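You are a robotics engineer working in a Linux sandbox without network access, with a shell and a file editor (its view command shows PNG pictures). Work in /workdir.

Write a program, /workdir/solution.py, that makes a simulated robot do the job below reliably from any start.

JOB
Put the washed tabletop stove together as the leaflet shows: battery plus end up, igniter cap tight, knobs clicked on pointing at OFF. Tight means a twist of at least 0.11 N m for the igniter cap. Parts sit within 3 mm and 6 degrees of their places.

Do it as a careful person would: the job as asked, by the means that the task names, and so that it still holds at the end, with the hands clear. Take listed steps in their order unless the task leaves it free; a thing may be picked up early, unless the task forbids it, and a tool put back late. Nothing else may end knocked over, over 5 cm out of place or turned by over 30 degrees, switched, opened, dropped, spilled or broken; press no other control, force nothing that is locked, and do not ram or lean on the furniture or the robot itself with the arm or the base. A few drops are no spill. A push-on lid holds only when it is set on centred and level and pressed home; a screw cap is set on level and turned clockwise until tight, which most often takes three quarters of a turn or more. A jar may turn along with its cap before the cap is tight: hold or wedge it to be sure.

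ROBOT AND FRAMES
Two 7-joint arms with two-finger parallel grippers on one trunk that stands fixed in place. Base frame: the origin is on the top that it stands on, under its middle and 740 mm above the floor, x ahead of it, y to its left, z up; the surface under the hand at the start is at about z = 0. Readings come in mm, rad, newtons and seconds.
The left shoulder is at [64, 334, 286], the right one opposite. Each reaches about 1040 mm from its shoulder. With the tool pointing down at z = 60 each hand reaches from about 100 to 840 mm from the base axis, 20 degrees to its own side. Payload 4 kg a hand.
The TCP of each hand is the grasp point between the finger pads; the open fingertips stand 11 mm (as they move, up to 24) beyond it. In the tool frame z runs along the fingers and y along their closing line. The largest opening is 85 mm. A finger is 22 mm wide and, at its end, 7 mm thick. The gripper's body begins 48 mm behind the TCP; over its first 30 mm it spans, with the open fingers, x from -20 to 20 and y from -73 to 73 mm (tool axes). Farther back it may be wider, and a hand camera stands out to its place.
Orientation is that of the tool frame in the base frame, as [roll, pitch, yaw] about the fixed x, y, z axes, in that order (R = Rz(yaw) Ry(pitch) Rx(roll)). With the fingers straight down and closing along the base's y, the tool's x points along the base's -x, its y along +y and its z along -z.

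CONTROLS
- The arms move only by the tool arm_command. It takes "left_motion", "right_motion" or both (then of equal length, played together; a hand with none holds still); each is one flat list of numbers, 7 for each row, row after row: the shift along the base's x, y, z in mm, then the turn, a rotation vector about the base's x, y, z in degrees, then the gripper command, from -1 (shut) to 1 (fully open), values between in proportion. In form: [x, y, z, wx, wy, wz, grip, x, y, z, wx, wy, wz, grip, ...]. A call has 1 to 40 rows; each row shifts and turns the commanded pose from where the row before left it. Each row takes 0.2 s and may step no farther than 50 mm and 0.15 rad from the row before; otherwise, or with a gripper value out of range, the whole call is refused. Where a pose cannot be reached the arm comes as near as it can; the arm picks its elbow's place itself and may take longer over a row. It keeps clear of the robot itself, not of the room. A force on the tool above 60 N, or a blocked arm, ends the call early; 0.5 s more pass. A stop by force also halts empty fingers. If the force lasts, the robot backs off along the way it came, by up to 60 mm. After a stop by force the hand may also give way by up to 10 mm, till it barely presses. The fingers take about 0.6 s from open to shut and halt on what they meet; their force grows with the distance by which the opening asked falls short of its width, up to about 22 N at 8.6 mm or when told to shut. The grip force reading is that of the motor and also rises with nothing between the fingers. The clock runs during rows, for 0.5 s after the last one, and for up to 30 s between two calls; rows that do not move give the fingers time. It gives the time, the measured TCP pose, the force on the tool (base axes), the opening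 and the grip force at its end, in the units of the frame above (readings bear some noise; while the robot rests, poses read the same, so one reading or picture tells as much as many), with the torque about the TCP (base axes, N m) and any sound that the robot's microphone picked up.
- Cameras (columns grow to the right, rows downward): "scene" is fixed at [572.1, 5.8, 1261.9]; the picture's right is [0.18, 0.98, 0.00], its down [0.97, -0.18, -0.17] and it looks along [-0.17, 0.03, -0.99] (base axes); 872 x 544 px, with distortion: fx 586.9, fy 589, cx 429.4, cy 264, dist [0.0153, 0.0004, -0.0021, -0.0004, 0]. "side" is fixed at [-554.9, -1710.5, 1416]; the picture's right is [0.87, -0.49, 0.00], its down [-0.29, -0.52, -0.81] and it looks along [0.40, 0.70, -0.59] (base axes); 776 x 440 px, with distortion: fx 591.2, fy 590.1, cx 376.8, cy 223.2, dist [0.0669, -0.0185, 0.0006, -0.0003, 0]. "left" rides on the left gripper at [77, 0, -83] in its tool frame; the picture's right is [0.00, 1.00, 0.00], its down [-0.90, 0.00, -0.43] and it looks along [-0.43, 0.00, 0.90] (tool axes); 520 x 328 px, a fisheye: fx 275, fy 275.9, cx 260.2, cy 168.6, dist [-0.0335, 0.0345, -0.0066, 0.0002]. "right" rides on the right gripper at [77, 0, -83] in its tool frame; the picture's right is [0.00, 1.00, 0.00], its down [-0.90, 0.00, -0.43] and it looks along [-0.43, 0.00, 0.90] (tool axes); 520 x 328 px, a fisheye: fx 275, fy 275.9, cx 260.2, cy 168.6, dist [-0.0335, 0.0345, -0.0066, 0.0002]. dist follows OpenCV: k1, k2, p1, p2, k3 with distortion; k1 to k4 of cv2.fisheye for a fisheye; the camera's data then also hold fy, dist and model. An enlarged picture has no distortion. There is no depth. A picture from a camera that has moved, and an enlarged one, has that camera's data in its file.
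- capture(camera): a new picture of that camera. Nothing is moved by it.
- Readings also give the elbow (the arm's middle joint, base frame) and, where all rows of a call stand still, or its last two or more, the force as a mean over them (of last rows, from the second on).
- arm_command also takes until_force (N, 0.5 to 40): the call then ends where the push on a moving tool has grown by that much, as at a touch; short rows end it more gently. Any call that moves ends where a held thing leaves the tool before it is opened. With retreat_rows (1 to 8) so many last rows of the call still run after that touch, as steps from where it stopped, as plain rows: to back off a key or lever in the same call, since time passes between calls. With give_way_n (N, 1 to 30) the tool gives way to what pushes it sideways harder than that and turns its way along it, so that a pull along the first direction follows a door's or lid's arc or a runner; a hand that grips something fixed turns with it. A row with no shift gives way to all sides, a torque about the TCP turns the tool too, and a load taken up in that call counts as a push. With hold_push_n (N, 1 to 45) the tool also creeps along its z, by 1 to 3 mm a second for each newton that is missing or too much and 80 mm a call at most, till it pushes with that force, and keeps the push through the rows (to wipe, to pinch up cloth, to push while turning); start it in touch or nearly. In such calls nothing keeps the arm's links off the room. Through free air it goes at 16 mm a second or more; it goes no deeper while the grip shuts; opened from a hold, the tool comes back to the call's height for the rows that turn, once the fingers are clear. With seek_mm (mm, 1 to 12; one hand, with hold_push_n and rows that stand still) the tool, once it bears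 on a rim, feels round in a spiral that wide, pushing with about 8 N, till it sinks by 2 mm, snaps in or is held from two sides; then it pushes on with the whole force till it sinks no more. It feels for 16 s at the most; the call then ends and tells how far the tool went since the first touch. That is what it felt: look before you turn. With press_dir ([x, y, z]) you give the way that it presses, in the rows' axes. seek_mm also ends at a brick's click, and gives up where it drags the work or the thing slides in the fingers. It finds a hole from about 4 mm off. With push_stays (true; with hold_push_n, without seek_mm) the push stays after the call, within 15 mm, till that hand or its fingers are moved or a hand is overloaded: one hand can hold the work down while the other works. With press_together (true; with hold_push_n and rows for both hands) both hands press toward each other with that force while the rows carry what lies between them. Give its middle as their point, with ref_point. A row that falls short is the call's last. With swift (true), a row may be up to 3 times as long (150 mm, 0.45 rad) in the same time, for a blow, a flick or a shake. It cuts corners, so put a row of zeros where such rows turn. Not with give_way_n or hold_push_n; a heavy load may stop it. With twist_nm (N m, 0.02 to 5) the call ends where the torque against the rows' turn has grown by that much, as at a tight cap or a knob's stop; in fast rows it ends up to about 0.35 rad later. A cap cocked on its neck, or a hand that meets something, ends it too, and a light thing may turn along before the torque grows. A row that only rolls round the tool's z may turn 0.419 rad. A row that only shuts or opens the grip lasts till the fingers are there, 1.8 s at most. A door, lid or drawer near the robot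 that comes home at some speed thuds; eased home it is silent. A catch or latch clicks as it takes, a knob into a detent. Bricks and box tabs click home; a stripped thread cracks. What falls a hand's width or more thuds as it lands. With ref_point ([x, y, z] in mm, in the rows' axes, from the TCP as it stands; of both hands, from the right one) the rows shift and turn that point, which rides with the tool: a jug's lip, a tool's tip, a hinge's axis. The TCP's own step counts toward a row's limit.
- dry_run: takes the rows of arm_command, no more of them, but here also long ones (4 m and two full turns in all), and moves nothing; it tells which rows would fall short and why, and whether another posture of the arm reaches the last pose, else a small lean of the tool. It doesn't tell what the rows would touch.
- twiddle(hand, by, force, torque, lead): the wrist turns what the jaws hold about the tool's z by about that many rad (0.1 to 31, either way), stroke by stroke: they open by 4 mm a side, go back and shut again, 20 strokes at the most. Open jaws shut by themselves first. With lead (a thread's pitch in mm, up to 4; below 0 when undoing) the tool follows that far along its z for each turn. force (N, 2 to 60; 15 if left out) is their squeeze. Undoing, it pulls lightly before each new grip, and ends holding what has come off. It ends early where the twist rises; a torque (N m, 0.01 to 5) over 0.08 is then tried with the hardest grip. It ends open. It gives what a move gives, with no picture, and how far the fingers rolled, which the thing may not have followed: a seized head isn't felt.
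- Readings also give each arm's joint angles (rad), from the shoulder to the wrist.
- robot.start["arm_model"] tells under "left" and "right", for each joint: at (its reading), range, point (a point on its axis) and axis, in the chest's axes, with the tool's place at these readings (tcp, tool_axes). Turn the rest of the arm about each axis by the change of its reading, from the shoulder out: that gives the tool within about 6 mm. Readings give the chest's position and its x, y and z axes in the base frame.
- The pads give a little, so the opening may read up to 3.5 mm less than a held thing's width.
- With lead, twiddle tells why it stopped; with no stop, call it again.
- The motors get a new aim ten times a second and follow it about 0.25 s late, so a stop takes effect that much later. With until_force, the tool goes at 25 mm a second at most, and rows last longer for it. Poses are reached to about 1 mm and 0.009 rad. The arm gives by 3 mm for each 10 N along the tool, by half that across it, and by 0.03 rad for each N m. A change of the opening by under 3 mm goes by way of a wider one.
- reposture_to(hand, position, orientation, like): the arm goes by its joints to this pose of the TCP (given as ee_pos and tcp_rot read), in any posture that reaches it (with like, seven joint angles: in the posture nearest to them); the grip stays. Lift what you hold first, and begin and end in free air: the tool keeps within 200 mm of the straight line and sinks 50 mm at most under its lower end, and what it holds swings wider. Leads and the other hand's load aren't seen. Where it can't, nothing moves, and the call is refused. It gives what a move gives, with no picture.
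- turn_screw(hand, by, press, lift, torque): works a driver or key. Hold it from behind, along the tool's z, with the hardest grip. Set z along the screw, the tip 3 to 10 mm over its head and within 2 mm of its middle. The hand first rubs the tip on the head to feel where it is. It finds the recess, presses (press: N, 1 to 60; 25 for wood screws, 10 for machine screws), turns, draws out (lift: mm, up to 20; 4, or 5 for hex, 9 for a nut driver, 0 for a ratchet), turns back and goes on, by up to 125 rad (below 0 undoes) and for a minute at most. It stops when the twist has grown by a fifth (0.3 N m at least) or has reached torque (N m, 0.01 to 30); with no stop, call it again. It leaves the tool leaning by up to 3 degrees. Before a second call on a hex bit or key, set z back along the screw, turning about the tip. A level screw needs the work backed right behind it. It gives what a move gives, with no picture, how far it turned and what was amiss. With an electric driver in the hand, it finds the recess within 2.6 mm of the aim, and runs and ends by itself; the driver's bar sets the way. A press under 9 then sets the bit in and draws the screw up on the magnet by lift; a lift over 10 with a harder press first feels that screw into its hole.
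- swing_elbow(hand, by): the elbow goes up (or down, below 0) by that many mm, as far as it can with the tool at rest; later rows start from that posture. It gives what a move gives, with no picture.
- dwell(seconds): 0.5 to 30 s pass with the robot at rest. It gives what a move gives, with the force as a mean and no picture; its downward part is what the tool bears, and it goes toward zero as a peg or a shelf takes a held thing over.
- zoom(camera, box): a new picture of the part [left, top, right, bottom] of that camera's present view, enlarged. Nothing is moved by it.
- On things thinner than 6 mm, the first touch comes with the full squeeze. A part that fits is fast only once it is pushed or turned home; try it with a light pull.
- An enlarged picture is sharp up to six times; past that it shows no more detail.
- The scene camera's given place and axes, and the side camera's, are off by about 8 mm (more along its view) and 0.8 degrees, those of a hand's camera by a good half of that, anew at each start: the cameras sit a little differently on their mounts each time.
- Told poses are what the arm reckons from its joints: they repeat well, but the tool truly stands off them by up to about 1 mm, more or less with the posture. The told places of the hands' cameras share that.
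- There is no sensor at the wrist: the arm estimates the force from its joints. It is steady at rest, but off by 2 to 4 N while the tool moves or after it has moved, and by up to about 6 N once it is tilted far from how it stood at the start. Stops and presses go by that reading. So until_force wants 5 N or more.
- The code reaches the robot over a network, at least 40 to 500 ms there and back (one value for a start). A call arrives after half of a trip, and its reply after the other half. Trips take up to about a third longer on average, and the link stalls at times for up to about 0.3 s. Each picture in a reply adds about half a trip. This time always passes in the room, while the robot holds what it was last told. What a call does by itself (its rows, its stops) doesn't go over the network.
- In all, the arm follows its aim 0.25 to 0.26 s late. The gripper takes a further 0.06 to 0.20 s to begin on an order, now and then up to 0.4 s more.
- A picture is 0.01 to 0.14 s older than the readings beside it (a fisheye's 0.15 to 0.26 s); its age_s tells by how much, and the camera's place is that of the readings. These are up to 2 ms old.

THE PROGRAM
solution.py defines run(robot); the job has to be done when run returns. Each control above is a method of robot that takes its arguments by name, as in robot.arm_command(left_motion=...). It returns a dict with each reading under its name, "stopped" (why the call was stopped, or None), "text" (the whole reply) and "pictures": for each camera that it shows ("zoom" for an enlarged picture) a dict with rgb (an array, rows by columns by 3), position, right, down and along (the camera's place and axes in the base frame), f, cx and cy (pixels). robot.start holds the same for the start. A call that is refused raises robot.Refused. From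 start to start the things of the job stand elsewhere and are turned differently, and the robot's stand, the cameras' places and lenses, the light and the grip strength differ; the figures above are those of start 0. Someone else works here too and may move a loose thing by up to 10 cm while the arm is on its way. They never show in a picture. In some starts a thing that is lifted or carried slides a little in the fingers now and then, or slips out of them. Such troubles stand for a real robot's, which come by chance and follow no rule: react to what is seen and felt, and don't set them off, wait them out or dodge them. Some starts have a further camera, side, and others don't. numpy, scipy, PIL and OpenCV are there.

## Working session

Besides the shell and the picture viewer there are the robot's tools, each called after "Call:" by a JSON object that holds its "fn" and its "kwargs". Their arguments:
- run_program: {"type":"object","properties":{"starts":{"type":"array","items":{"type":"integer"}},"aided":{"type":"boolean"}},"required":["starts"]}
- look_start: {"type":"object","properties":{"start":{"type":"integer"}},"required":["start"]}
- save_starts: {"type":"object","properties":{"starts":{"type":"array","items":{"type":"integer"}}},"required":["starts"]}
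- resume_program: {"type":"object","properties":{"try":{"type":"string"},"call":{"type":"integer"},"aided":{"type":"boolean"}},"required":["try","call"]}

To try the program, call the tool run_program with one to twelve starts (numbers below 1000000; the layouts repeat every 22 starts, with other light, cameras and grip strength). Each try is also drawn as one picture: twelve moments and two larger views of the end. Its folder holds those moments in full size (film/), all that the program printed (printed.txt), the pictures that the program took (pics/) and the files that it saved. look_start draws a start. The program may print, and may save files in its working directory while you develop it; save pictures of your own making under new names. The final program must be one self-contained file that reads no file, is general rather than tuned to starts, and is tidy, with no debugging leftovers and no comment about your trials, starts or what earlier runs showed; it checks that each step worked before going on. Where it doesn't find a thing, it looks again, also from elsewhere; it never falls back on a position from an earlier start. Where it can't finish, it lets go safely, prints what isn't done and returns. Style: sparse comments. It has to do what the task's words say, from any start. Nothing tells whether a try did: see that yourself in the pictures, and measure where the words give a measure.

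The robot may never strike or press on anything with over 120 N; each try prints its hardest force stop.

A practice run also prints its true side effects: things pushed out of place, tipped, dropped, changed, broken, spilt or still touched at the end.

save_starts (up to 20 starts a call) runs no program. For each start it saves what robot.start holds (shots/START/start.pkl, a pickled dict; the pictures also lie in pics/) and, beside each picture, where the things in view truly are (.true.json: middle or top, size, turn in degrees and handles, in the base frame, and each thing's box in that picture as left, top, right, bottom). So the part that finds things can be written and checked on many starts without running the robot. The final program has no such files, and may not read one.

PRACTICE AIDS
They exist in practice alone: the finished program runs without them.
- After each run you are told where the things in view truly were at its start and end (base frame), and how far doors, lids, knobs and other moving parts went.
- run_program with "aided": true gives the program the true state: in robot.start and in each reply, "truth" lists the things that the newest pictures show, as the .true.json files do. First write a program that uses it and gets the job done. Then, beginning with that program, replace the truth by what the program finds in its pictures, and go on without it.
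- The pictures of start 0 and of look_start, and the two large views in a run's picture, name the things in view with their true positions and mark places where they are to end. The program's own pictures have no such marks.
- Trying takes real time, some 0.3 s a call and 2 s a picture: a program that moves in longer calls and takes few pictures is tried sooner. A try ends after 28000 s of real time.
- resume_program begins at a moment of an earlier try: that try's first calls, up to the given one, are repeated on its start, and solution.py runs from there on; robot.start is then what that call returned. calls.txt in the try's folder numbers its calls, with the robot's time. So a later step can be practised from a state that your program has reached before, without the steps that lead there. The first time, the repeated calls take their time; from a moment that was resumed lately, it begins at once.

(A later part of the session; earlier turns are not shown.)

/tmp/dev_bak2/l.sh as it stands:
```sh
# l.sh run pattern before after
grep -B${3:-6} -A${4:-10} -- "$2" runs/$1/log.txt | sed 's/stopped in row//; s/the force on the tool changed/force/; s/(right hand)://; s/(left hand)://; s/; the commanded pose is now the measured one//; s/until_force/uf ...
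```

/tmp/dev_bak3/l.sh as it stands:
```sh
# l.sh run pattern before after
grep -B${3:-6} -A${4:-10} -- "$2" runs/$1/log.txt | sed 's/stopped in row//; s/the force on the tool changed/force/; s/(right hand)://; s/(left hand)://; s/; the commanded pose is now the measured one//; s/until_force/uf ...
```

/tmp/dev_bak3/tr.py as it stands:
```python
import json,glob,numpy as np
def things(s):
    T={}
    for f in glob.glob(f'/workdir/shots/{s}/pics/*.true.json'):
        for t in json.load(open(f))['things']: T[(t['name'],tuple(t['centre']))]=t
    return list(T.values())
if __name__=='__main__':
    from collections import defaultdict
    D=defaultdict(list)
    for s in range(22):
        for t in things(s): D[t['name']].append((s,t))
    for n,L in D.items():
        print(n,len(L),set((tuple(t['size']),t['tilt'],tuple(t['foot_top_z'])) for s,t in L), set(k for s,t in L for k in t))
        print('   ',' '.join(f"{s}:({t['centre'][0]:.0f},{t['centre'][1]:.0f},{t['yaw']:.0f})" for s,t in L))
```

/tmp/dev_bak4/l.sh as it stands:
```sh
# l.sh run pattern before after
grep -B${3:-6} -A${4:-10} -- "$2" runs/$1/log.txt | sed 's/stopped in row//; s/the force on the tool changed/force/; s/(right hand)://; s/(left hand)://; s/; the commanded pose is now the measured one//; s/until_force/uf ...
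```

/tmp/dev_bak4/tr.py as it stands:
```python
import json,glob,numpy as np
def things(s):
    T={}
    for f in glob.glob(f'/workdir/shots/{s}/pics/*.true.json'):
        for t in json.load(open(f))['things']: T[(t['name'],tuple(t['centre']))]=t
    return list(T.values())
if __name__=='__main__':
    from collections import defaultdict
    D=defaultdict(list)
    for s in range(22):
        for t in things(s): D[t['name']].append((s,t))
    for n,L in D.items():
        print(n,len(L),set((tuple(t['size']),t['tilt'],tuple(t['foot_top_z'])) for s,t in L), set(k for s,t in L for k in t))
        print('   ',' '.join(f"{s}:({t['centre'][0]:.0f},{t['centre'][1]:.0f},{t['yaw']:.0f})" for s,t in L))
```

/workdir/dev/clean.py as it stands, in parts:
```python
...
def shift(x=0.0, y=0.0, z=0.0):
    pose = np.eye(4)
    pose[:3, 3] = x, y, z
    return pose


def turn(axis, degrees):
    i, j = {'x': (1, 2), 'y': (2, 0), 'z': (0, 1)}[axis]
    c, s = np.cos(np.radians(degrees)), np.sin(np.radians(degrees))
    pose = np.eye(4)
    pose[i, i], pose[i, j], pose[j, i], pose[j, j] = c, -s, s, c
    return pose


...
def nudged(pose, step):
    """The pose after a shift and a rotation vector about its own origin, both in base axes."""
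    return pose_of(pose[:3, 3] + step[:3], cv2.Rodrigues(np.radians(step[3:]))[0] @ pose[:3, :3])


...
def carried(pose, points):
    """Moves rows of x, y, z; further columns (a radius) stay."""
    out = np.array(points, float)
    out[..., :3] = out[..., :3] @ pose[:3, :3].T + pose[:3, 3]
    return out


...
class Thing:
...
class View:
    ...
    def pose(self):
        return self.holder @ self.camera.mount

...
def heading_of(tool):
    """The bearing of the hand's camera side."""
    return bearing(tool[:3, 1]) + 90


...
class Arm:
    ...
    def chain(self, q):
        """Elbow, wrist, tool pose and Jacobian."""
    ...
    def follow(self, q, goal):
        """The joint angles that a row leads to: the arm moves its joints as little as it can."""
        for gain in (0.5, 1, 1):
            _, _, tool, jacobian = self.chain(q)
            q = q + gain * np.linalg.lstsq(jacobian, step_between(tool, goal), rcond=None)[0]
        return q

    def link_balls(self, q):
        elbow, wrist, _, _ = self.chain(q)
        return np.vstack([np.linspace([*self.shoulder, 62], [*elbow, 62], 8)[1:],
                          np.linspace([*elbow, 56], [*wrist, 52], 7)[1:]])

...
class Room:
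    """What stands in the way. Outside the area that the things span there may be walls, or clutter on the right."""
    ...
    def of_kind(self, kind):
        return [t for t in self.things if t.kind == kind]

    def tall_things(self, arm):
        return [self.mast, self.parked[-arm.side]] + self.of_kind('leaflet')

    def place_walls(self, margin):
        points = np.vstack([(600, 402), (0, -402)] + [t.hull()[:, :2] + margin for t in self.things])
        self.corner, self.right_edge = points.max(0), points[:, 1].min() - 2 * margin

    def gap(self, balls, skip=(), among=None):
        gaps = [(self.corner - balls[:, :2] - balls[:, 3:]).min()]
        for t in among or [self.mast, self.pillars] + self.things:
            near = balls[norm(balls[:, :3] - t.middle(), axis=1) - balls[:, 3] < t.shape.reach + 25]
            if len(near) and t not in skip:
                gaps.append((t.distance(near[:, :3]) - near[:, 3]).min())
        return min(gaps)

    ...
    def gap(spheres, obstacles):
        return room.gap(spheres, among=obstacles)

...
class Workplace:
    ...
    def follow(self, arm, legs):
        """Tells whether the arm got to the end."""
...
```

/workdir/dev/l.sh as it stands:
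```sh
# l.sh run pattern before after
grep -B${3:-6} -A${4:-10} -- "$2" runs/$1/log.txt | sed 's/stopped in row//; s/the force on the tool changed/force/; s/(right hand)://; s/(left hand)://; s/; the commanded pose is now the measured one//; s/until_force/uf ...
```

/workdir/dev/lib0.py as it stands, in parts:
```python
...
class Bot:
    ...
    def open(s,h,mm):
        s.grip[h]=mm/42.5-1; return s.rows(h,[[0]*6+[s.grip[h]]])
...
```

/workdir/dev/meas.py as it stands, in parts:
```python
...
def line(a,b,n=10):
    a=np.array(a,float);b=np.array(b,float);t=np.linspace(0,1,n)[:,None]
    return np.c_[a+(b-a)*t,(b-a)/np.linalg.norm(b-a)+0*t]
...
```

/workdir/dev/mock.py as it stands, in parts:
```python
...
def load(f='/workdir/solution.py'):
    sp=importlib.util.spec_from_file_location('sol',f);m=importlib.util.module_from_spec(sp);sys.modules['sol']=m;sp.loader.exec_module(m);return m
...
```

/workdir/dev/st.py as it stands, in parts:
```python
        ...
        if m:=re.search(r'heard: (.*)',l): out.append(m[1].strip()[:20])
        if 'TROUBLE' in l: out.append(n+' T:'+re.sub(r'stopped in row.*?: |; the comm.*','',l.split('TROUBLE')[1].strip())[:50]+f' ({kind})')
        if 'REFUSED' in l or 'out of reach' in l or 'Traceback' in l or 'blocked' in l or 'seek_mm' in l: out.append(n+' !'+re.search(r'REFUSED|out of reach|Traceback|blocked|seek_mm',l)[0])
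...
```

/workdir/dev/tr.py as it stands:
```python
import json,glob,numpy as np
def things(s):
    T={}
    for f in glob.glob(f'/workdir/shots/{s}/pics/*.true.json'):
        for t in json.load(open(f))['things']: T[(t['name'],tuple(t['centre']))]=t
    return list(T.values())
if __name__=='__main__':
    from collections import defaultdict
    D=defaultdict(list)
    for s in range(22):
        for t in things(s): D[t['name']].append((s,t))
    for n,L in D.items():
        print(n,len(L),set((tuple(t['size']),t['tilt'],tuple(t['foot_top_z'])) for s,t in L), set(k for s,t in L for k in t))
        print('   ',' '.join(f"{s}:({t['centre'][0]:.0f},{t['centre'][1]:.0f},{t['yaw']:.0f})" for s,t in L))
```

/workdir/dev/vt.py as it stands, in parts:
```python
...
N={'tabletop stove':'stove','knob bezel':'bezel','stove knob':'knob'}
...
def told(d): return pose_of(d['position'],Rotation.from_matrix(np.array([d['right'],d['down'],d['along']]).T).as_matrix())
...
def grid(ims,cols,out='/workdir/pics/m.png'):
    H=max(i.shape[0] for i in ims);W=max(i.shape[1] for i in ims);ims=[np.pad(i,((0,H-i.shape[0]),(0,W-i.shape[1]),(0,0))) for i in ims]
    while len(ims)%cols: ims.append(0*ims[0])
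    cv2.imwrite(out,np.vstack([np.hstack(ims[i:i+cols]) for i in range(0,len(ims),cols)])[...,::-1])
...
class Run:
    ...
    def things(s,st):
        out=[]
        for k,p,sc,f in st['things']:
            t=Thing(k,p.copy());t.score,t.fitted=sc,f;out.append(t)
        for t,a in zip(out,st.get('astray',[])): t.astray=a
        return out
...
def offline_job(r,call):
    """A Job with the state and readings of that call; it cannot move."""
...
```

```bash
cd /workdir; grep -n "next_move\|TROUBLE\|spot_again\|GAVE\|sight_load\|lower" runs/025_start70/log.txt | cut -c1-190 | sed -n '1,22p'; echo ...; bash dev/l.sh 025_start70 'TROUBLE something lies' 16 14 | head -50
```

```text
46: 28    75 next_move == left drip pan [473.2 357.3  -0. ] y0.0 t0.0 s0.86 cost 0.03 lean 0 open 17 final True goal [384.5 -55.2  68. ] 
50: 32    89 spot_again True drip pan [473.7 356.2   0. ] y0.0 t0.0 s0.89 sc 0.89 TRUE d[-0.3  0.2  0. ] y4.0 t0 z[0.0, 16.0] #18
61: 42   106 TROUBLE forced slip
176:156  1174 GAVE UP a drip pan is not to be seen
178:156  1174 next_move == right battery [ 333.8 -670.5    7. ] y-142.7 t90.0 s0.52 cost 3.10 lean 45 open 30 final True goal [ 282.6 -177.8   72. ] 
182:160  1188 spot_again True battery [ 332.8 -672.5    7. ] y-142.7 t90.0 s0.86 sc 0.86 TRUE d[-0.  -0.7 -0. ] y-53.0 t90 z[-1.0, 15.0] #94
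183:160  1188 spot_again True holder [ 351.9 -657.7    0. ] y-0.3 t0.0 s1.00 sc 1.00 #94
184:160  1188 spot_again True knob [ 276.8 -717.1    0. ] y-137.9 t0.0 s0.95 sc 0.95 #94
191:167  1206 sight_load  battery sc 0.94 t0.9 slid [-0.8 -0.6  2.   0.4 -0.2 -0.8] TRUE d[-1.6 -0.9  0.3] y-65.0 t1 z[134.0, 184.0] #95
195:169  1213 lower -2.050427136535305 
201:172  1216 next_move == right igniter cap [ 441.1 -560.1   -0. ] y-0.0 t0.0 s0.52 cost 0.51 lean 0 open 44 final True goal [ 282.6 -177.8   85.4] 
204:175  1224 spot_again True igniter cap [ 439.6 -560.8   -0. ] y-0.0 t0.0 s0.89 sc 0.87 #97
211:182  1239 sight_load  igniter cap sc 0.91 t0.4 slid [ 0.7 -0.  -0.6  0.3  0.4 -0. ] #98
215:184  1245 lower 0.18744183583217477 
243:208  1367 next_move == right bezel [ 201.  -488.8   -0. ] y-0.0 t0.0 s0.52 cost 0.97 lean 22 open 58 final True goal [ 177.6 -180.4   68. ] 
246:211  1375 spot_again True bezel [ 200.6 -488.7    0. ] y-0.0 t0.0 s0.90 sc 0.90 TRUE d[ 0.6  0.3 -0.5] y-94.0 t0 z[0.0, 9.0] #100
253:218  1390 sight_load  bezel sc 0.82 t0.2 slid [-0.8 -0.   0.8  0.1 -0.3  0.2] TRUE d[-0.9  0.3 -0.5] y-2.0 t0 z[113.0, 122.0] #101
257:220  1396 lower -0.23634355002032237 
263:223  1400 next_move == right bezel [  11.2 -640.8   -0. ] y0.0 t0.0 s0.52 cost 0.69 lean 12 open 58 final True goal [ 387.5 -175.1   68. ] 
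268:228  1415 spot_again True bezel [   9.9 -640.6    0. ] y-0.0 t0.0 s0.94 sc 0.94 TRUE d[-0.1  0.4 -0.5] y-73.0 t0 z[0.0, 9.0] #103
275:235  1432 sight_load  bezel sc 0.91 t0.5 slid [-0.3  0.1 -0.4 -0.   0.1 -0.6] TRUE d[-0.5  0.3  0.5] y63.0 t0 z[113.0, 122.0] #104
279:237  1438 lower 0.1851615629890233 
...
240 1442 next_move == right knob [ 280. -590.5 -0. ] y-24.6 t0.0 s0.52 cost 0.91 lean 0 open 23 final False goal [425. 145. 0.] 
241 1448 11r L [580.1 330.4 200.8] F [-0.4 -0.3 -0.2] Tz 0.14 op 85.1 hardest press of base, trunk or arm so far: 44 N | stops so far: 2
242 1449 1r R [ 388.5 -173.3 155.3] F [-1.2 -0.2 -1.6] Tz 0.22 op 22.4 hardest press of base, trunk or arm so far: 44 N | stops so far: 2
243 1454 21r R [ 279.7 -591. 104.5] F [-0.7 -0.4 -0.1] Tz 0.05 op 22.4 hardest press of base, trunk or arm so far: 44 N | stops so far: 2
244 1454 spot_again True knob [ 279. -591.2 0.1] y-24.1 t0.0 s0.97 sc 0.97 TRUE d[ 0. -0.2 -0.1] y-25.0 t0 z[0.0, 28.0] #106
245 1457 2r R [ 279.5 -590.7 101.3] F [ 0.1 -0.3 0.3] Tz 0.10 op 22.4 hardest press of base, trunk or arm so far: 44 N | stops so far: 2
246 1460 10r R {'uf': 8} [ 278.8 -590.8 59.1] F [ 0.3 -0.2 0. ] Tz 0.12 op 22.4 hardest press of base, trunk or arm so far: 44 N | stops so far: 2
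247 1462 5r R {'uf': 8} [ 278.9 -591.4 39.2] F [-1.3 0.7 -0.9] Tz 0.22 op 22.4 hardest press of base, trunk or arm so far: 44 N | stops so far: 2
248 1464 1r R [ 278.9 -591.4 39.5] F [-1.2 0.6 -0.9] Tz 0.18 op 9.9 hardest press of base, trunk or arm so far: 44 N | stops so far: 2
249 1465 2r R [ 278.3 -591.3 62.9] F [-0.5 0.4 -1.6] Tz 0.23 op 9.9 hardest press of base, trunk or arm so far: 44 N | stops so far: 2
250 1472 28r R [426.2 144.6 104.8] F [-0.5 0. -0.4] Tz 0.06 op 9.9 hardest press of base, trunk or arm so far: 44 N | stops so far: 2
251 1472 sight_load knob sc 0.95 t0.3 slid [ 0.2 0.1 2.5 -0. 0. -0.3] TRUE d[ 0.4 -0.3 2.2] y90.0 t1 z[61.0, 90.0] #107
252 1475 4r R [424.6 145.3 104.5] F [-0.1 -1.4 -1.6] Tz 0.04 op 9.9 hardest press of base, trunk or arm so far: 44 N | stops so far: 2
253 1478 10r R {'uf': 8} [425.1 144.2 63.6] F [-0.7 -1. -0.2] Tz 0.18 op 9.9 hardest press of base, trunk or arm so far: 44 N | stops so far: 2
254 1480 6r R {'uf': 8} [424.2 146.6 59.6] F [-0.6 -1.4 0.1] Tz 0.13 op 9.9 STOP 4 force hardest press of base, trunk or arm so far: 44 N | stops so far: 2
254 1480 lower 18.18408524136086 
254 1480 TROUBLE something lies where the knob was to be set down
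255 1482 4r R {'uf': 12} [424.8 145.6 90.3] F [-0.4 0.3 -0.2] Tz 0.03 op 9.9 hardest press of base, trunk or arm so far: 44 N | stops so far: 2
256 1489 29r R [ 278.4 -590.7 106.2] F [ 0. -0.6 -0.6] Tz 0.14 op 9.9 hardest press of base, trunk or arm so far: 44 N | stops so far: 2
257 1489 sight_load knob sc 0.94 t0.1 slid [ 0.1 0.1 2.6 -0.1 0. -0. ] TRUE d[-0.7 -0.7 1.5] y-24.0 t1 z[63.0, 91.0] #108
258 1492 4r R [ 280.1 -591.5 106.2] F [-0.1 -0.7 -0.5] Tz 0.17 op 9.9 hardest press of base, trunk or arm so far: 44 N | stops so far: 2
259 1495 10r R {'uf': 8} [ 278.3 -591.1 62.9] F [-1.1 -0.2 0.9] Tz 0.14 op 9.9 hardest press of base, trunk or arm so far: 44 N | stops so far: 2
260 1497 6r R {'uf': 8} [ 279.9 -591.3 43.5] F [-2.2 -0.9 0.7] Tz 0.02 op 9.9 STOP 6 force hardest press of base, trunk or arm so far: 44 N | stops so far: 2
260 1497 lower 1.904730937461153 
261 1499 1r R [ 279.9 -591.3 43.5] F [-2.1 -0.9 0. ] Tz 0.05 op 15.8 hardest press of base, trunk or arm so far: 44 N | stops so far: 2
262 1501 5r R [ 279.2 -591.3 108.4] F [-1.9 -0.1 -0.1] Tz 0.00 op 15.8 hardest press of base, trunk or arm so far: 44 N | stops so far: 2
263 1503 4r R [ 279.3 -590.7 200.8] F [-1.4 -0.7 -1.5] Tz 0.01 op 15.8 hardest press of base, trunk or arm so far: 44 N | stops so far: 2
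264 1505 4r R [ 279.4 -590.9 200.2] F [-1.4 -0.6 -0.9] Tz 0.08 op 85.1 hardest press of base, trunk or arm so far: 44 N | stops so far: 2
265 1505 take_in right missing ['drip pan', 'flame ring', 'pan support', 'wok ring'] #109
265 1505 STATE knob
265 1505 next_move == right knob [ 279.9 -591. 0. ] y-23.9 t0.0 s0.74 cost 0.96 lean 0 open 23 final False goal [425. 145. 0.] 
266 1512 1r R [ 279.4 -590.9 200.2] F [-0.9 -0.9 -1.1] Tz 0.11 op 23.8 hardest press of base, trunk or arm so far: 44 N | stops so far: 2
267 1518 25r R [ 279.5 -591.1 103.4] F [-0.4 -0.1 0. ] Tz 0.11 op 23.8 hardest press of base, trunk or arm so far: 44 N | stops so far: 2
268 1518 spot_again True knob [ 280.1 -591.1 0. ] y-23.4 t0.0 s0.87 sc 0.87 TRUE d[ 0.1 -0.1 -0.1] y-24.0 t0 z[0.0, 28.0] #110
269 1520 2r R [ 280.1 -590.9 100.4] F [-0.4 -0.9 0.3] Tz 0.11 op 23.8 hardest press of base, trunk or arm so far: 44 N | stops so far: 2
270 1524 10r R {'uf': 8} [ 280.2 -591.1 59.6] F [-1.5 -0.6 -0.3] Tz 0.15 op 23.8 hardest press of base, trunk or arm so far: 44 N | stops so far: 2
271 1526 5r R {'uf': 8} [ 280.1 -590.7 38.8] F [-1.1 -0.9 2. ] Tz 0.16 op 23.8 hardest press of base, trunk or arm so far: 44 N | stops so far: 2
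272 1527 1r R [ 280.4 -591.1 38.9] F [-0.2 -0.6 1.6] Tz 0.21 op 9.9 hardest press of base, trunk or arm so far: 44 N | stops so far: 2
273 1528 2r R [ 280. -590.6 63.1] F [-1.1 -0.9 -1. ] Tz 0.10 op 9.9 hardest press of base, trunk or arm so far: 44 N | stops so far: 2
274 1535 28r R [425.4 144.3 103.7] F [-0.1 0.1 0.3] Tz 0.17 op 9.9 hardest press of base, trunk or arm so far: 44 N | stops so far: 2
275 1535 sight_load knob sc 0.96 t0.1 slid [-0.3 0. -0.1 0.1 -0.2 -0.7] TRUE d[-0.4 0.1 -0.3] y0.0 t0 z[65.0, 93.0] #111
276 1538 4r R [425.1 145.6 104.1] F [-0.5 -0.2 -0.8] Tz 0.20 op 9.9 hardest press of base, trunk or arm so far: 44 N | stops so far: 2
277 1541 10r R {'uf': 8} [424.5 144.7 60.2] F [-0.4 -0.7 1.1] Tz 0.28 op 9.9 hardest press of base, trunk or arm so far: 44 N | stops so far: 2
278 1543 6r R {'uf': 8} [424.9 145.9 54.9] F [-0.1 -1.4 1.6] Tz 0.19 op 9.9 STOP 4 force hardest press of base, trunk or arm so far: 44 N | stops so far: 2
278 1543 lower 16.060458798528337 
278 1543 TROUBLE something lies where the knob was to be set down
279 1545 4r R {'uf': 12} [424.9 145.7 85.3] F [ 0.5 -1. 0.2] Tz 0.11 op 9.9 hardest press of base, trunk or arm so far: 44 N | stops so far: 2
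280 1552 29r R [ 279.8 -591.1 103.4] F [-1.9 -0.9 -0.2] Tz 0.09 op 9.9 hardest press of base, trunk or arm so far: 44 N | stops so far: 2
281 1552 sight_load knob sc 0.96 t0.3 slid [-0.3 0. -0.1 0.1 -0.2 -0.5] TRUE d[-0.3 -0.3 -0.6] y-24.0 t0 z[64.0, 93.0] #112
282 1555 4r R [ 280.9 -590.8 103.6] F [-1.6 -0.6 -0.7] Tz 0.08 op 9.9 hardest press of base, trunk or arm so far: 44 N | stops so far: 2
```

```bash
cd /workdir; sed -n 61,176p runs/025_start70/log.txt | sed 's/hardest press of base, trunk or arm so far/hp/; s/stopped in row//; s/  */ /g; s/Tz.*op [0-9.]*//' | grep -v take_in | cut -c1-150 | head -50; grep -n "leaflet\|corner" runs/025_start70/log.txt | cut -c1-200 | head -4; cat dev/vt.py | head -80
```

```text
 42 106 TROUBLE forced slip
 43 111 3r L [325.4 -61.4 200.8] F [-0.7 1. -0.8]  
 44 113 4r L [325.4 -61.4 200.2] F [-0.8 0.7 -0.3]  
 54 234 14r L [409.5 329.4 230.1] F [ 0.4 -0.3 -0.6]  
 59 287 21r R [ 150.6 -667.8 230.6] F [ 0.9 0.6 -0.1]  
 62 307 7r L [580.4 330. 199.4] F [-1.5 -0.9 -0.7]  
 63 311 reposture_to L [580.4 329.8 199.4] F [-0.3 0.1 -0.3]  
 64 320 40r R [ 59.4 150. 230.3] F [-0.7 0.4 -0.3]  
 65 321 1r R [ 59.8 149.9 230.5] F [-0.7 0.4 -0.4]  
 68 340 20r L [473.2 323.4 216.7] F [-0.9 -0.3 -0.3]  STOP 13 (left hand): the arm was blocked (upper ar the left upper arm leant on something, up to 
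 75 444 40r R [ 150.7 -668.2 230.3] F [ 0.2 0.5 -0.8]  the left upper arm leant on something, up to 19 N | hp: 44 N | stops so far: 1
 76 445 1r R [ 151.2 -668.2 230.5] F [-0.1 0. -1.3]  the left upper arm leant on something, up to 15 N | hp: 44 N | stops so far: 1
 81 495 13r L [409.2 330.6 228.6] F [ 0.3 0.5 -0.4]  the left upper arm leant on something, up to 15 N | hp: 44 N | stops so far: 1
 84 518 20r L [409.3 330.5 230.7] F [ 1.8 -0.7 -0.7]  hp: 44 N | stops so far: 1
 86 528 40r R [ 59.7 149.7 230.7] F [-0.4 0. -1.5]  hp: 44 N | stops so far: 1
 87 530 1r R [ 59.8 149.7 230.7] F [-0.4 0.2 -1.7]  hp: 44 N | stops so far: 1
 89 533 4r L [444.1 331.3 232.5] F [-0.5 -0.4 -0.9]  STOP 3 (left hand): the arm was blocked (upper arm the left upper arm leant on something, up to 2
 95 621 40r R [ 149.7 -667.7 230.3] F [ 1.1 -0.1 1.1]  the left upper arm leant on something, up to 24 N | hp: 44 N | stops so far: 2
 96 622 1r R [ 150.2 -667.7 230.2] F [ 1.2 -0.3 1. ]  the left upper arm leant on something, up to 12 N | hp: 44 N | stops so far: 2
101 671 14r L [306.8 82.4 230.4] F [ 0.7 0.4 -0.9]  the left upper arm leant on something, up to 13 N | hp: 44 N | stops so far: 2
104 691 10r L [409.5 330.1 229.8] F [-0.5 0. 0.2]  hp: 44 N | stops so far: 2
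106 698 20r L [410.7 330.3 229.5] F [-0.9 -1.6 0. ]  hp: 44 N | stops so far: 2
108 709 40r R [ 59.5 150. 230.6] F [-0.9 -0.2 -0.4]  hp: 44 N | stops so far: 2
109 710 1r R [ 59.9 149.9 230.6] F [-1. -0.1 -0.2]  hp: 44 N | stops so far: 2
111 717 20r L [540.1 329.8 229.5] F [-0.6 0.5 -0.2]  hp: 44 N | stops so far: 2
113 724 20r L [539.8 329.9 229.7] F [-0.7 0. -0.3]  hp: 44 N | stops so far: 2
115 735 40r R [ 122.3 -815. 199.4] F [-0.6 0.9 -1.3]  hp: 44 N | stops so far: 2
116 736 4r R [ 60.2 -849.4 198.5] F [-1.6 -0.5 -0.8]  hp: 44 N | stops so far: 2
117 742 23r L [ 59.8 -149.6 230. ] F [ 1. -0.2 -1.4]  hp: 44 N | stops so far: 2
132 998 21r L [409.9 330. 229.7] F [-0.3 -1. 0.8]  hp: 44 N | stops so far: 2
139 1091 4r R [ 59.7 -810.5 230.5] F [-1.7 -0.9 -1.4]  hp: 44 N | stops so far: 2
141 1096 6r R [ 59.9 -680.3 229.5] F [-0.7 -1.2 -1.3]  hp: 44 N | stops so far: 2
143 1109 40r R [ 60.1 150. 229.1] F [-0.5 -0.2 -0.9]  hp: 44 N | stops so far: 2
144 1110 2r R [ 59.9 149.8 229.7] F [-1.2 0.4 -0.4]  hp: 44 N | stops so far: 2
147 1136 20r L [410.1 329.5 229.5] F [-0.5 0.2 -0.2]  hp: 44 N | stops so far: 2
149 1144 20r L [540.4 329.6 229.6] F [-0.2 -1.4 0.3]  hp: 44 N | stops so far: 2
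151 1152 20r L [539.9 329.4 229.7] F [ 0.2 0.5 -0.6]  hp: 44 N | stops so far: 2
153 1166 40r R [ 123.4 -814.1 203. ] F [ 0.6 -0.8 -2.4]  hp: 44 N | stops so far: 2
154 1168 4r R [ 59.5 -850.4 201.8] F [-1.2 -0.2 0.1]  hp: 44 N | stops so far: 2
155 1174 23r L [ 59.9 -149.7 229.8] F [ 0. 0.8 -0.7]  hp: 44 N | stops so far: 2
156 1174 GAVE UP a drip pan is not to be seen
2:  3     0 find_leaflet ['leaflet [ 523.5 -148.4   -0.1] y-0.5 t60.1 s0.97'] 
24: 28    75 find_everything corner [710.8 444.3] missing []
28:      leaflet [ 531.2 -148.8   -0.1] y-0.9 t60.1 s0.97
import pickle,glob,sys,time,json,os
exec(''.join(open(f'/workdir/dev/{n}.py').read() for n in ('p1_geom','p2_vision','p3_arm','p4_scene','p5_job')))
np.set_printoptions(precision=2,suppress=True,linewidth=170)
N={'tabletop stove':'stove','knob bezel':'bezel','stove knob':'knob'}
MOUNT=shift(77,0,-83)@turn('y',-25.45)@turn('z',90)
class Cam:
    def __init__(s,m=None): s.mount=shift() if m is None else m.copy(); s.table_tone=np.log(np.float32([150,108,76]));s.arm=None;s.table_share=.33;s.name='x'
def told(d): return pose_of(d['position'],Rotation.from_matrix(np.array([d['right'],d['down'],d['along']]).T).as_matrix())
def jv(run,n):
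    f=f'/workdir/runs/{run}/pics/{n:03d}_zoom';d=json.load(open(f+'.json'));d['rgb']=cv2.imread(f+'.png')[...,::-1]
    return View(Cam(told(d)),d,shift())
def hv(f,cam=None):
    f=glob.glob(f+'*.png')[0][:-4];d=pickle.load(open(f+'.pkl','rb'));d['rgb']=cv2.imread(f+'.png')[...,::-1]
    tool=d['tool'] if 'tool' in d else pose_of(d['tcp'],d['Rt'])
    v=View(cam or Cam(MOUNT),d,tool,[Thing('fingers',tool,finger_shape(min(85,d['opening'])))]);v.d=d;v.name=f
    return v
def draw(v,things,others=(),k=1,gam=.7,label=True):
    im=cv2.resize(((np.clip(v.rgb,0,255)/255.)**gam*255).astype('u1'),None,fx=k,fy=k,interpolation=cv2.INTER_CUBIC)
    for t in things:
        e=v.own_edges(t);e=e[v.in_sight(e[:,:3],[o for o in others if o is not t])]
        if not len(e): continue
        al=max(1,.45*v.scale(t.middle()));o,c,_=v.edge_offsets(e,al+.5)
        for u,g in zip(v.project(e[:,:3]),(abs(o)<al)&(c>.2)):
            cv2.circle(im,tuple(np.round(((u+.5)*k-.5)*16).astype(int).tolist()),10,(0,255,0) if g else (255,0,255),-1,cv2.LINE_AA,4)
        if label: cv2.putText(im,'%s %.2f'%(t.kind.split()[-1],t.score),tuple((v.project(t.middle())*k+[15,-15]).astype(int).tolist()),0,.45,(0,255,255),1)
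    return im
def close(v,things,p,half,size=280,others=(),text=''):
    k=size/(2*half*v.scale(np.array(p)));im=draw(v,things,others,k,label=False);u=((v.project(np.array(p,float))+.5)*k).astype(int)
    im=np.pad(im,((size,size),(size,size),(0,0)))[u[1]+size//2:u[1]+size//2+size,u[0]+size//2:u[0]+size//2+size].copy()
    if im.shape[:2]!=(size,size): im=np.zeros((size,size,3),'u1')
    cv2.putText(im,text,(3,14),0,.45,(255,255,0),1);return im
def grid(ims,cols,out='/workdir/pics/m.png'):
    H=max(i.shape[0] for i in ims);W=max(i.shape[1] for i in ims);ims=[np.pad(i,((0,H-i.shape[0]),(0,W-i.shape[1]),(0,0))) for i in ims]
    while len(ims)%cols: ims.append(0*ims[0])
    cv2.imwrite(out,np.vstack([np.hstack(ims[i:i+cols]) for i in range(0,len(ims),cols)])[...,::-1])
def desc(t): return '%-12s %s yaw %.1f tilt %.1f score %.2f'%(t.kind,t.pose[:3,3].round(1),yaw_of(t.pose),tilt_of(t.pose),t.score)
class Run:
    def __init__(s,name):
        s.dir=sorted(glob.glob(f'/workdir/runs/{name}') or glob.glob(f'/workdir/runs/{name}*'))[-1];s.d=pickle.load(open(s.dir+'/tape.pkl','rb'))
        s.files=sorted(glob.glob(s.dir+'/pics/*zoom.png'),key=lambda f:int(f.split('/')[-1].split('_')[0]));s.pics=[];rd=dict(s.d['start'])
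        for i,(n,k,r) in enumerate(s.d['tape']):
            if isinstance(r,str): continue
            if n=='zoom': s.pics.append((i,k['camera'],r['pictures']['zoom'],dict(rd),r.get('truth')))
            else: rd.update(r)
        s.files=s.files[-len(s.pics):]
    def state(s,call):
        c=[(x['n'],x['state']) for x in s.d['cases']]+list(s.d['states'].items())
        return max([x for x in c if x[0]<=call+1] or c[:1],key=lambda x:x[0])[1]
    def things(s,st):
        out=[]
        for k,p,sc,f in st['things']:
            t=Thing(k,p.copy());t.score,t.fitted=sc,f;out.append(t)
        for t,a in zip(out,st.get('astray',[])): t.astray=a
        return out
    def view(s,i,st=None):
        call,cam,d,rd,truth=s.pics[i];st=st or s.state(call);c=Cam(st['mounts'][cam][0]);c.table_tone=st['mounts'][cam][1];c.name=cam
        d=dict(d,rgb=cv2.imread(s.files[i])[...,::-1]);arms=[Arm(None,rd,n) for n in ('left','right')]
        balls=np.vstack([a.balls() for a in arms if a.name!=cam])
        if cam=='scene': v=View(c,d,shift(),[],balls)
        else:
            a=arms[cam=='right'];c.arm=a;v=View(c,d,a.tool,[Thing('fingers',a.tool,finger_shape(a.opening))],balls)
        v.truth,v.things,v.rd=truth,s.things(st),rd
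        return v
def offline_job(r,call):
    """A Job with the state and readings of that call; it cannot move."""
    rd=dict(r.d['start'])
    for n,k,x in r.d['tape'][:call]:
        if not isinstance(x,str) and n!='zoom': rd.update(x)
    rd['pictures']={c:dict(f=1,cx=1,cy=1,rgb=np.zeros((2,2,3)),right=[1,0,0],down=[0,1,0],along=[0,0,1],position=[0,0,0]) for c in ('scene','left','right')}
    class R: start=rd
    job=Job(R);st=r.state(call-1);job.room.things[:]=r.things(st)
    for c in (job.scene,*job.cameras.values()): c.mount,c.table_tone,c.f,c.centre,c.size=st['mounts'][c.name]
    job.calibrated=[a for a in job.arms if a.name in st['calibrated']];job.room.corner=st['corner'];job.room.right_edge=st['edge'];job.area=st['area']
    job.stove=(job.room.of_kind('stove') or [None])[0]
    for a,w in zip(job.arms,st['widths']): a.width=w
    return job
```

View /workdir/runs/025_start70/film.png

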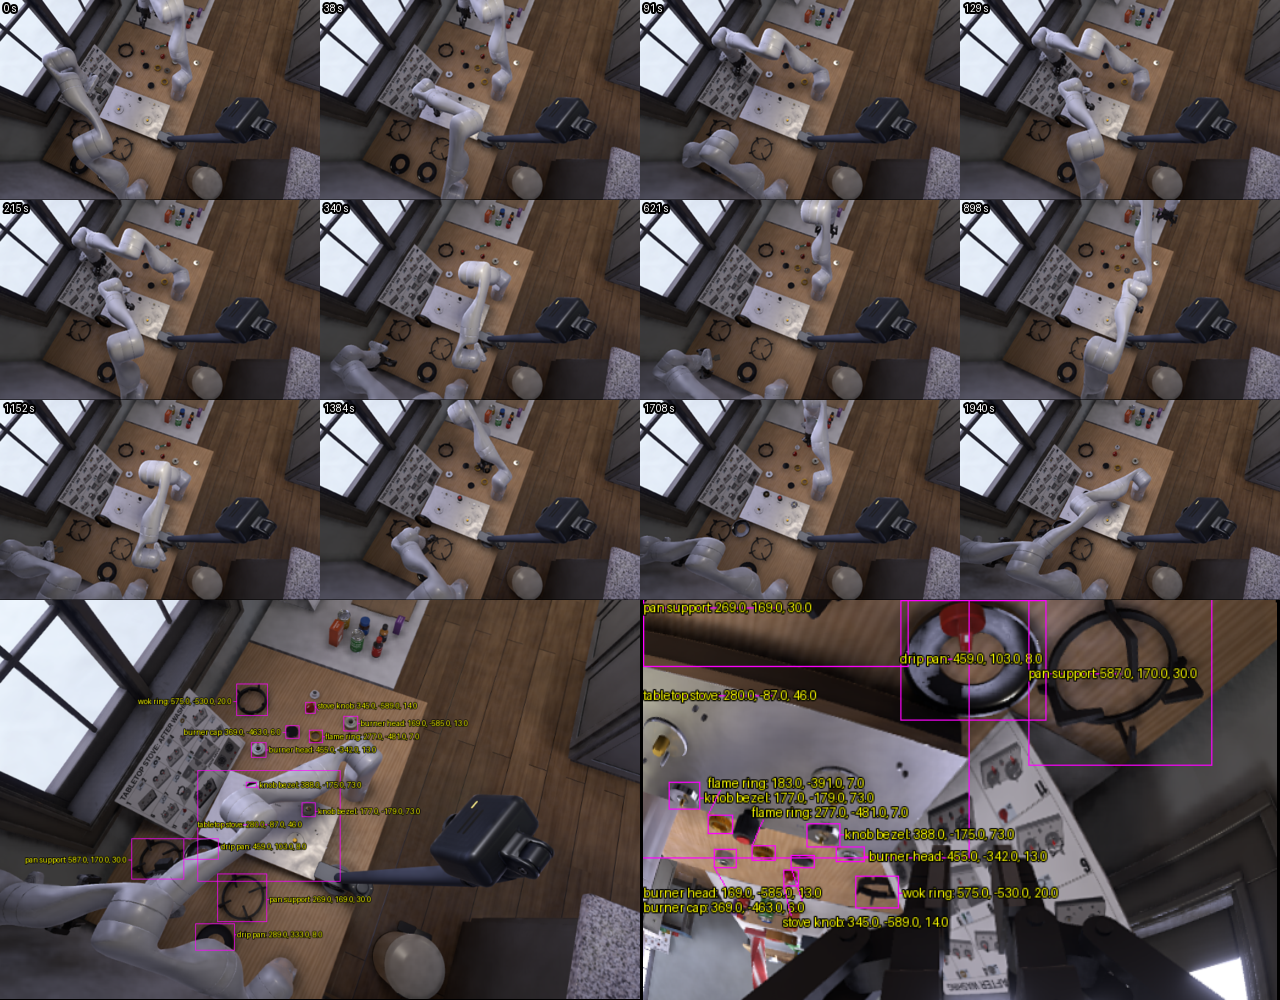

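```bash
cd /workdir; cat > /tmp/a.py <<'E'
exec(open('/workdir/dev/vt.py').read())
r=Run('025_start70');T=r.d['tape']
for i in (53,61,62,67,80,83,88,100):
    n,k,x=T[i]
    print(i+1,n,len(k.get('left_motion',[]))//7,x['left_ee_pos'],np.round(x['left_tcp_rot'],2),x['left_elbow'],np.round(np.array(x['left_joint angles'])*[-1,1,1,1,1,1,1],2))
print([l for l in T[67][2]['text'].split('\n') if 'lean' in l or 'stopped' in l])
job=offline_job(r,67);arm=job.arms[0];q=arm.joints;tool=arm.tool
for row in np.reshape(T[67][1]['left_motion'],(-1,7)):
    tool=nudged(tool,row[:6]);q=arm.follow(q,tool);print(tool[:3,3].round(),round(heading_of(tool)),arm.chain(q)[0].round(),q.round(2),round(job.room.gap(arm.link_balls(q),among=job.room.tall_things(arm))))
print(job.room.corner)
E
python3 /tmp/a.py
```

```text
54 arm_command 14 [409.5, 329.4, 230.1] [3.14 0.   0.  ] [145.0, 258.0, 692.1] [-0.78  0.26  0.97  1.94 -0.24  1.07  0.29]
62 arm_command 7 [580.4, 330.0, 199.4] [3.14 0.   0.  ] [306.1, 215.2, 608.0] [-0.46  0.69  0.84  1.42 -0.52  1.26  0.42]
63 reposture_to 0 [580.4, 329.8, 199.4] [3.14 0.   0.  ] [294.1, 336.0, 634.9] [ 0.    0.59  0.    1.4  -0.01  1.16  0.01]
68 arm_command 20 [473.2, 323.4, 216.7] [ 3.14 -0.   -1.53] [203.0, 376.1, 679.0] [ 0.27  0.37 -0.38  1.74  0.15  1.06  1.37]
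81 arm_command 13 [409.2, 330.6, 228.6] [ 3.14 -0.01 -0.  ] [138.0, 343.1, 699.0] [ 0.1   0.19 -0.1   1.92  0.02  1.03 -0.01]
84 arm_command 20 [409.3, 330.5, 230.7] [-3.14  0.   -2.44] [138.1, 368.0, 698.0] [ 0.38  0.22 -0.45  1.91  0.11  1.04  2.32]
89 arm_command 4 [444.1, 331.3, 232.5] [-3.14  0.01 -2.44] [167.0, 376.0, 689.9] [ 0.35  0.29 -0.44  1.81  0.14  1.07  2.29]
101 arm_command 14 [306.8, 82.4, 230.4] [-3.14  0.   -0.79] [115.9, 274.8, 699.0] [-0.84  0.19  0.06  1.92 -0.01  1.04  0.01]
['the left upper arm leant on something, up to 54 N', 'stopped in row 13 (left hand): the arm was blocked (upper arm on something outside); the commanded pose is now the measured one']
[571. 330. 201.] -8 [286. 334. 641.] [ 0.02  0.57 -0.03  1.43  0.01  1.15  0.13] 48
[561. 330. 203.] -16 [278. 339. 645.] [ 0.04  0.55 -0.06  1.46  0.03  1.14  0.25] 43
[552. 330. 204.] -23 [270. 343. 650.] [ 0.06  0.52 -0.09  1.5   0.05  1.13  0.37] 39
[543. 330. 206.] -31 [262. 347. 654.] [ 0.09  0.5  -0.13  1.53  0.06  1.12  0.49] 35
[533. 330. 208.] -39 [254. 351. 659.] [ 0.11  0.48 -0.16  1.56  0.08  1.11  0.61] 31
[524. 330. 210.] -47 [246. 355. 662.] [ 0.13  0.46 -0.2   1.59  0.09  1.1   0.73] 27
[514. 330. 211.] -54 [238. 359. 666.] [ 0.16  0.44 -0.23  1.62  0.11  1.09  0.85] 24
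[505. 330. 213.] -62 [230. 362. 670.] [ 0.19  0.42 -0.26  1.65  0.12  1.09  0.98] 20
[495. 330. 215.] -70 [221. 365. 673.] [ 0.21  0.4  -0.3   1.68  0.13  1.08  1.1 ] 18
[486. 330. 216.] -78 [213. 367. 676.] [ 0.24  0.38 -0.33  1.71  0.14  1.07  1.23] 15
[476. 330. 218.] -86 [204. 370. 679.] [ 0.27  0.36 -0.36  1.74  0.14  1.07  1.35] 13
[467. 330. 220.] 267 [196. 371. 682.] [ 0.3   0.34 -0.39  1.76  0.15  1.06  1.48] 11
[457. 330. 221.] 259 [187. 373. 685.] [ 0.33  0.32 -0.43  1.79  0.15  1.06  1.61] 9
[448. 330. 223.] 251 [178. 374. 687.] [ 0.36  0.3  -0.46  1.82  0.15  1.06  1.74] 9
[438. 330. 225.] 243 [169. 374. 690.] [ 0.38  0.28 -0.49  1.84  0.15  1.05  1.88] 8
[429. 330. 227.] 236 [160. 374. 692.] [ 0.42  0.26 -0.52  1.87  0.15  1.05  2.01] 8
[419. 330. 228.] 228 [151. 373. 694.] [ 0.45  0.24 -0.55  1.89  0.14  1.05  2.15] 9
[410. 330. 230.] 220 [141. 372. 697.] [ 0.48  0.22 -0.57  1.91  0.14  1.05  2.29] 11
[410. 330. 230.] 220 [141. 372. 697.] [ 0.48  0.22 -0.57  1.91  0.14  1.05  2.29] 11
[410. 330. 230.] 220 [141. 372. 697.] [ 0.48  0.22 -0.57  1.91  0.14  1.05  2.29] 11
[710.75 444.33]
```

```bash
cd /workdir; ls shots shots/4 shots/4/pics; cat dev/pt.sh; cat dev/plan_test.py; cat dev/mock.py; ls runs/025_start70/pics | head -8
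```

```text
shots:
0
1
10
11
12
13
14
15
16
17
18
19
2
20
21
3
4
5
6
7
8
9

shots/4:
pics
start.pkl

shots/4/pics:
000_left.json
000_left.png
000_left.true.json
000_right.json
000_right.png
000_right.true.json
000_scene.json
000_scene.png
000_scene.true.json
000_side.json
000_side.png
000_side.true.json
cd /workdir; cat dev/p1_geom.py dev/p2_vision.py dev/p3_arm.py dev/p4_scene.py dev/p5_job.py > dev/clean.py
(timeout 550 python3 dev/plan_test.py $(seq 0 2 21) > /tmp/a.txt 2>&1 &  timeout 550 python3 dev/plan_test.py $(seq 1 2 21) > /tmp/b.txt 2>&1; wait); cat /tmp/a.txt /tmp/b.txt | sort -n -s | uniq -c | cut -c 6-
import sys,time,numpy as np
sys.path.insert(0,'/workdir/dev')
from mock import *
m=load('/workdir/dev/clean.py');np.set_printoptions(precision=2,suppress=True,linewidth=170)
N={'tabletop stove':'stove','knob bezel':'bezel','stove knob':'knob'}
import os
EX=pickle.load(open('/workdir/dev/layouts.pkl','rb')) if os.path.exists('/workdir/dev/layouts.pkl') else {}
class V:
    def inside(s,p): return False
m.Camera.look=lambda s,p:V()
class J(m.Job):
    def find_everything(s):
        if s.n in EX: s.room.things=[m.Thing(k,p) for k,p in EX[s.n]]
        else:
          for t in s.robot.start['truth']:
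            P=m.shift(*t['centre'][:2])@m.turn('z',t['yaw'])
            if t['tilt']: P=P@m.turn('z',-90)@m.shift(-25,0,7)@m.turn('y',90)
            s.room.things.append(m.Thing(N.get(t['name'],t['name']),P))
          st=s.room.of_kind('stove')[0];back=m.carried(st.pose,st.shape.marks[:,:3])[:,0].max()
          s.room.things.append(m.Thing('leaflet',m.shift(max(back+25,520),st.pose[1,3])@m.turn('y',-60)))
        for t in s.room.things: t.score=1
        s.stove=s.room.of_kind('stove')[0];s.room.place_walls(25);s.calibrated=s.arms;s.untangle()
        s.area=m.cv2.convexHull(np.float32([t.middle()[:2] for t in s.room.things if t.kind!='leaflet']))
    def missing(s,trust=0): return []
    def spot_again(s,*a): return True
    def sight_load(s,v): pass
    def sight_stove(s,v,p): return s.stove.pose
    def is_seated(s,*a): return True
    def click_on(s,*a): pass
    def screw_on(s,*a): pass
    def check_all(s): pass
    def pick(s,plan):
        s.robot.hold=m.PARTS[plan.part.kind].width
        T=plan.part.pose@plan.grasp.tool;lean=180-m.tilt_of(T)
        s.log.append('%s%s:%s%.1f%s%s'%('' if plan.goal[2,3]>20 else '**',plan.part.kind.split()[-1][:3],plan.arm.name[0].upper(),plan.cost,'/%d'%round(lean) if lean>1 else '','n' if plan.grasp.opening-s.robot.hold<8 else ''))
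        return super().pick(plan)
for n in (map(int,sys.argv[1:]) if sys.argv[1:] else range(22)):
    r=Mock(m,n);j=J(r);j.n=n;j.log=[];t0=time.time();j.held=None;j.find_everything()
    try:
        for kind,seat in m.STEPS:
            if not [t for t in j.room.of_kind(kind) if not t.fitted]: continue
            for _ in range(4):
                if j.attempt(kind,seat): break
            else: j.log.append('FAIL')
    except m.Trouble as e: j.log.append('TROUBLE %s'%e)
    print(n,'t=%d cpu=%d repos=%d arms=%d'%(r.rd['time_s'],time.time()-t0,r.repos,r.least),' '.join(l for l in j.log if len(l)>8 or l[5:]>'0.4'),flush=True)
    if r.least<8: print(n,r.where)
import sys,pickle,numpy as np,importlib.util
from scipy.spatial.transform import Rotation as Rot
sys.path.insert(0,'/workdir/dev')
from tr import things
def load(f='/workdir/solution.py'):
    sp=importlib.util.spec_from_file_location('sol',f);m=importlib.util.module_from_spec(sp);sys.modules['sol']=m;sp.loader.exec_module(m);return m
class Mock:
    class Refused(Exception): pass
    def __init__(s,m,n):
        s.m=m;s.start=pickle.load(open(f'/workdir/shots/{n}/start.pkl','rb'));s.start['truth']=things(n)
        s.rd={k:v for k,v in s.start.items() if k!='pictures'};s.rd['text']='';s.rd['stopped']=None;s.arms={h:m.Arm(s,s.rd,h) for h in ('left','right')};s.calls=0;s.swings=0;s.repos=0
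    def put(s,h,q,T):
        a=s.arms[h];s.rd[h+'_joint angles']=q*a.signs;s.rd[h+'_ee_pos']=T[:3,3];s.rd[h+'_tcp_rot']=Rot.from_matrix(T[:3,:3]).as_euler('xyz')
        if (abs(q)>[3.05,2.19,3.05,2.53,3.05,2.04,3.05]).any() or q[3]<.04: print('!!LIMIT',h,q.round(2))
        g=s.m.gap_between(s.arms['left'].balls(),s.arms['right'].balls())
        
        if g<getattr(s,'least',999): s.least=g;s.where=(h,[(x.tool[:3,3].round(),x.joints.round(1)) for x in s.arms.values()])
    def arm_command(s,left_motion=None,right_motion=None,**k):
        h='left' if left_motion else 'right';a=s.arms[h];s.calls+=1
        for r in np.reshape(left_motion or right_motion,(-1,7)):
            assert np.linalg.norm(r[:3])<=50 and np.linalg.norm(r[3:6])<=8.59 and abs(r[6])<=1
            T=s.m.nudged(a.tool,r[:6]);q=a.follow(a.joints,T)
            if s.m.gap_between(a.balls(q),s.arms['left' if h=='right' else 'right'].balls())<0: print('!!MEET',h,T[:3,3]);break
            s.put(h,q,T);s.rd['time_s']+=.2;s.rd[h+'_opening']=(r[6]+1)*42.5 or s.hold
        s.rd['time_s']+=.7;return s.rd
    def swing_elbow(s,hand,by):
        a=s.arms[hand];s.put(hand,a.posture(a.tool),a.tool);s.swings+=1;s.rd['time_s']+=2;return s.rd
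    def reposture_to(s,hand,position,orientation,like):
        a=s.arms[hand];s.put(hand,np.array(like)*a.signs,s.m.pose_of(position,Rot.from_euler('xyz',orientation).as_matrix()));s.repos+=1;s.rd['time_s']+=6;return s.rd
    def zoom(s,camera,box): return dict(pictures=dict(zoom=dict(rgb=np.zeros((8,8,3),'u1'))))
if __name__=='__main__':
    m=load();m.run(Mock(m,int(sys.argv[1])))
000_left.json
000_left.png
000_right.json
000_right.png
000_scene.json
000_scene.png
000_side.json
000_side.png
```

```bash
cd /workdir; cat > /tmp/a.py <<'E'
exec(open('/workdir/dev/vt.py').read())
sys.path.insert(0,'/workdir/dev')
from tr import things
ims=[]
for n in range(22):
    d=json.load(open(f'/workdir/shots/{n}/pics/000_scene.json'));im=cv2.imread(f'/workdir/shots/{n}/pics/000_scene.png')[...,::-1]
    P=told(d);K=np.array([[d['f'],0,d['cx']],[0,d['f'],d['cy']],[0,0,1]]);c=7.5
    B=np.array([[0,-c,950],[-c,0,1000],[0,0,0],[0,0,1]])
    w=cv2.warpPerspective(im,K@inv(P)[:3]@B,(int(2000/c),int(1150/c)),flags=cv2.INTER_AREA|cv2.WARP_INVERSE_MAP)
    w=((w/255.)**.6*255).astype('u1').copy()
    room=Room()
    for t in things(n): room.things.append(Thing(N.get(t['name'],t['name']),shift(*t['centre'][:2])@turn('z',t['yaw'])))
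    st=room.of_kind('stove')[0];back=carried(st.pose,st.shape.marks[:,:3])[:,0].max()
    room.things.append(Thing('leaflet',shift(max(back+25,520),st.pose[1,3])@turn('y',-60)))
    room.place_walls(25);u=int((1000-room.corner[1])/c);v=int((950-room.corner[0])/c)
    cv2.line(w,(u,v),(u,200),(0,255,0),1);cv2.line(w,(u,v),(300,v),(0,255,0),1);cv2.putText(w,'%d %s'%(n,room.corner.round()),(3,12),0,.45,(255,255,0),1);ims.append(w)
grid(ims,5)
E
python3 /tmp/a.py
```

```text
(no output)
```

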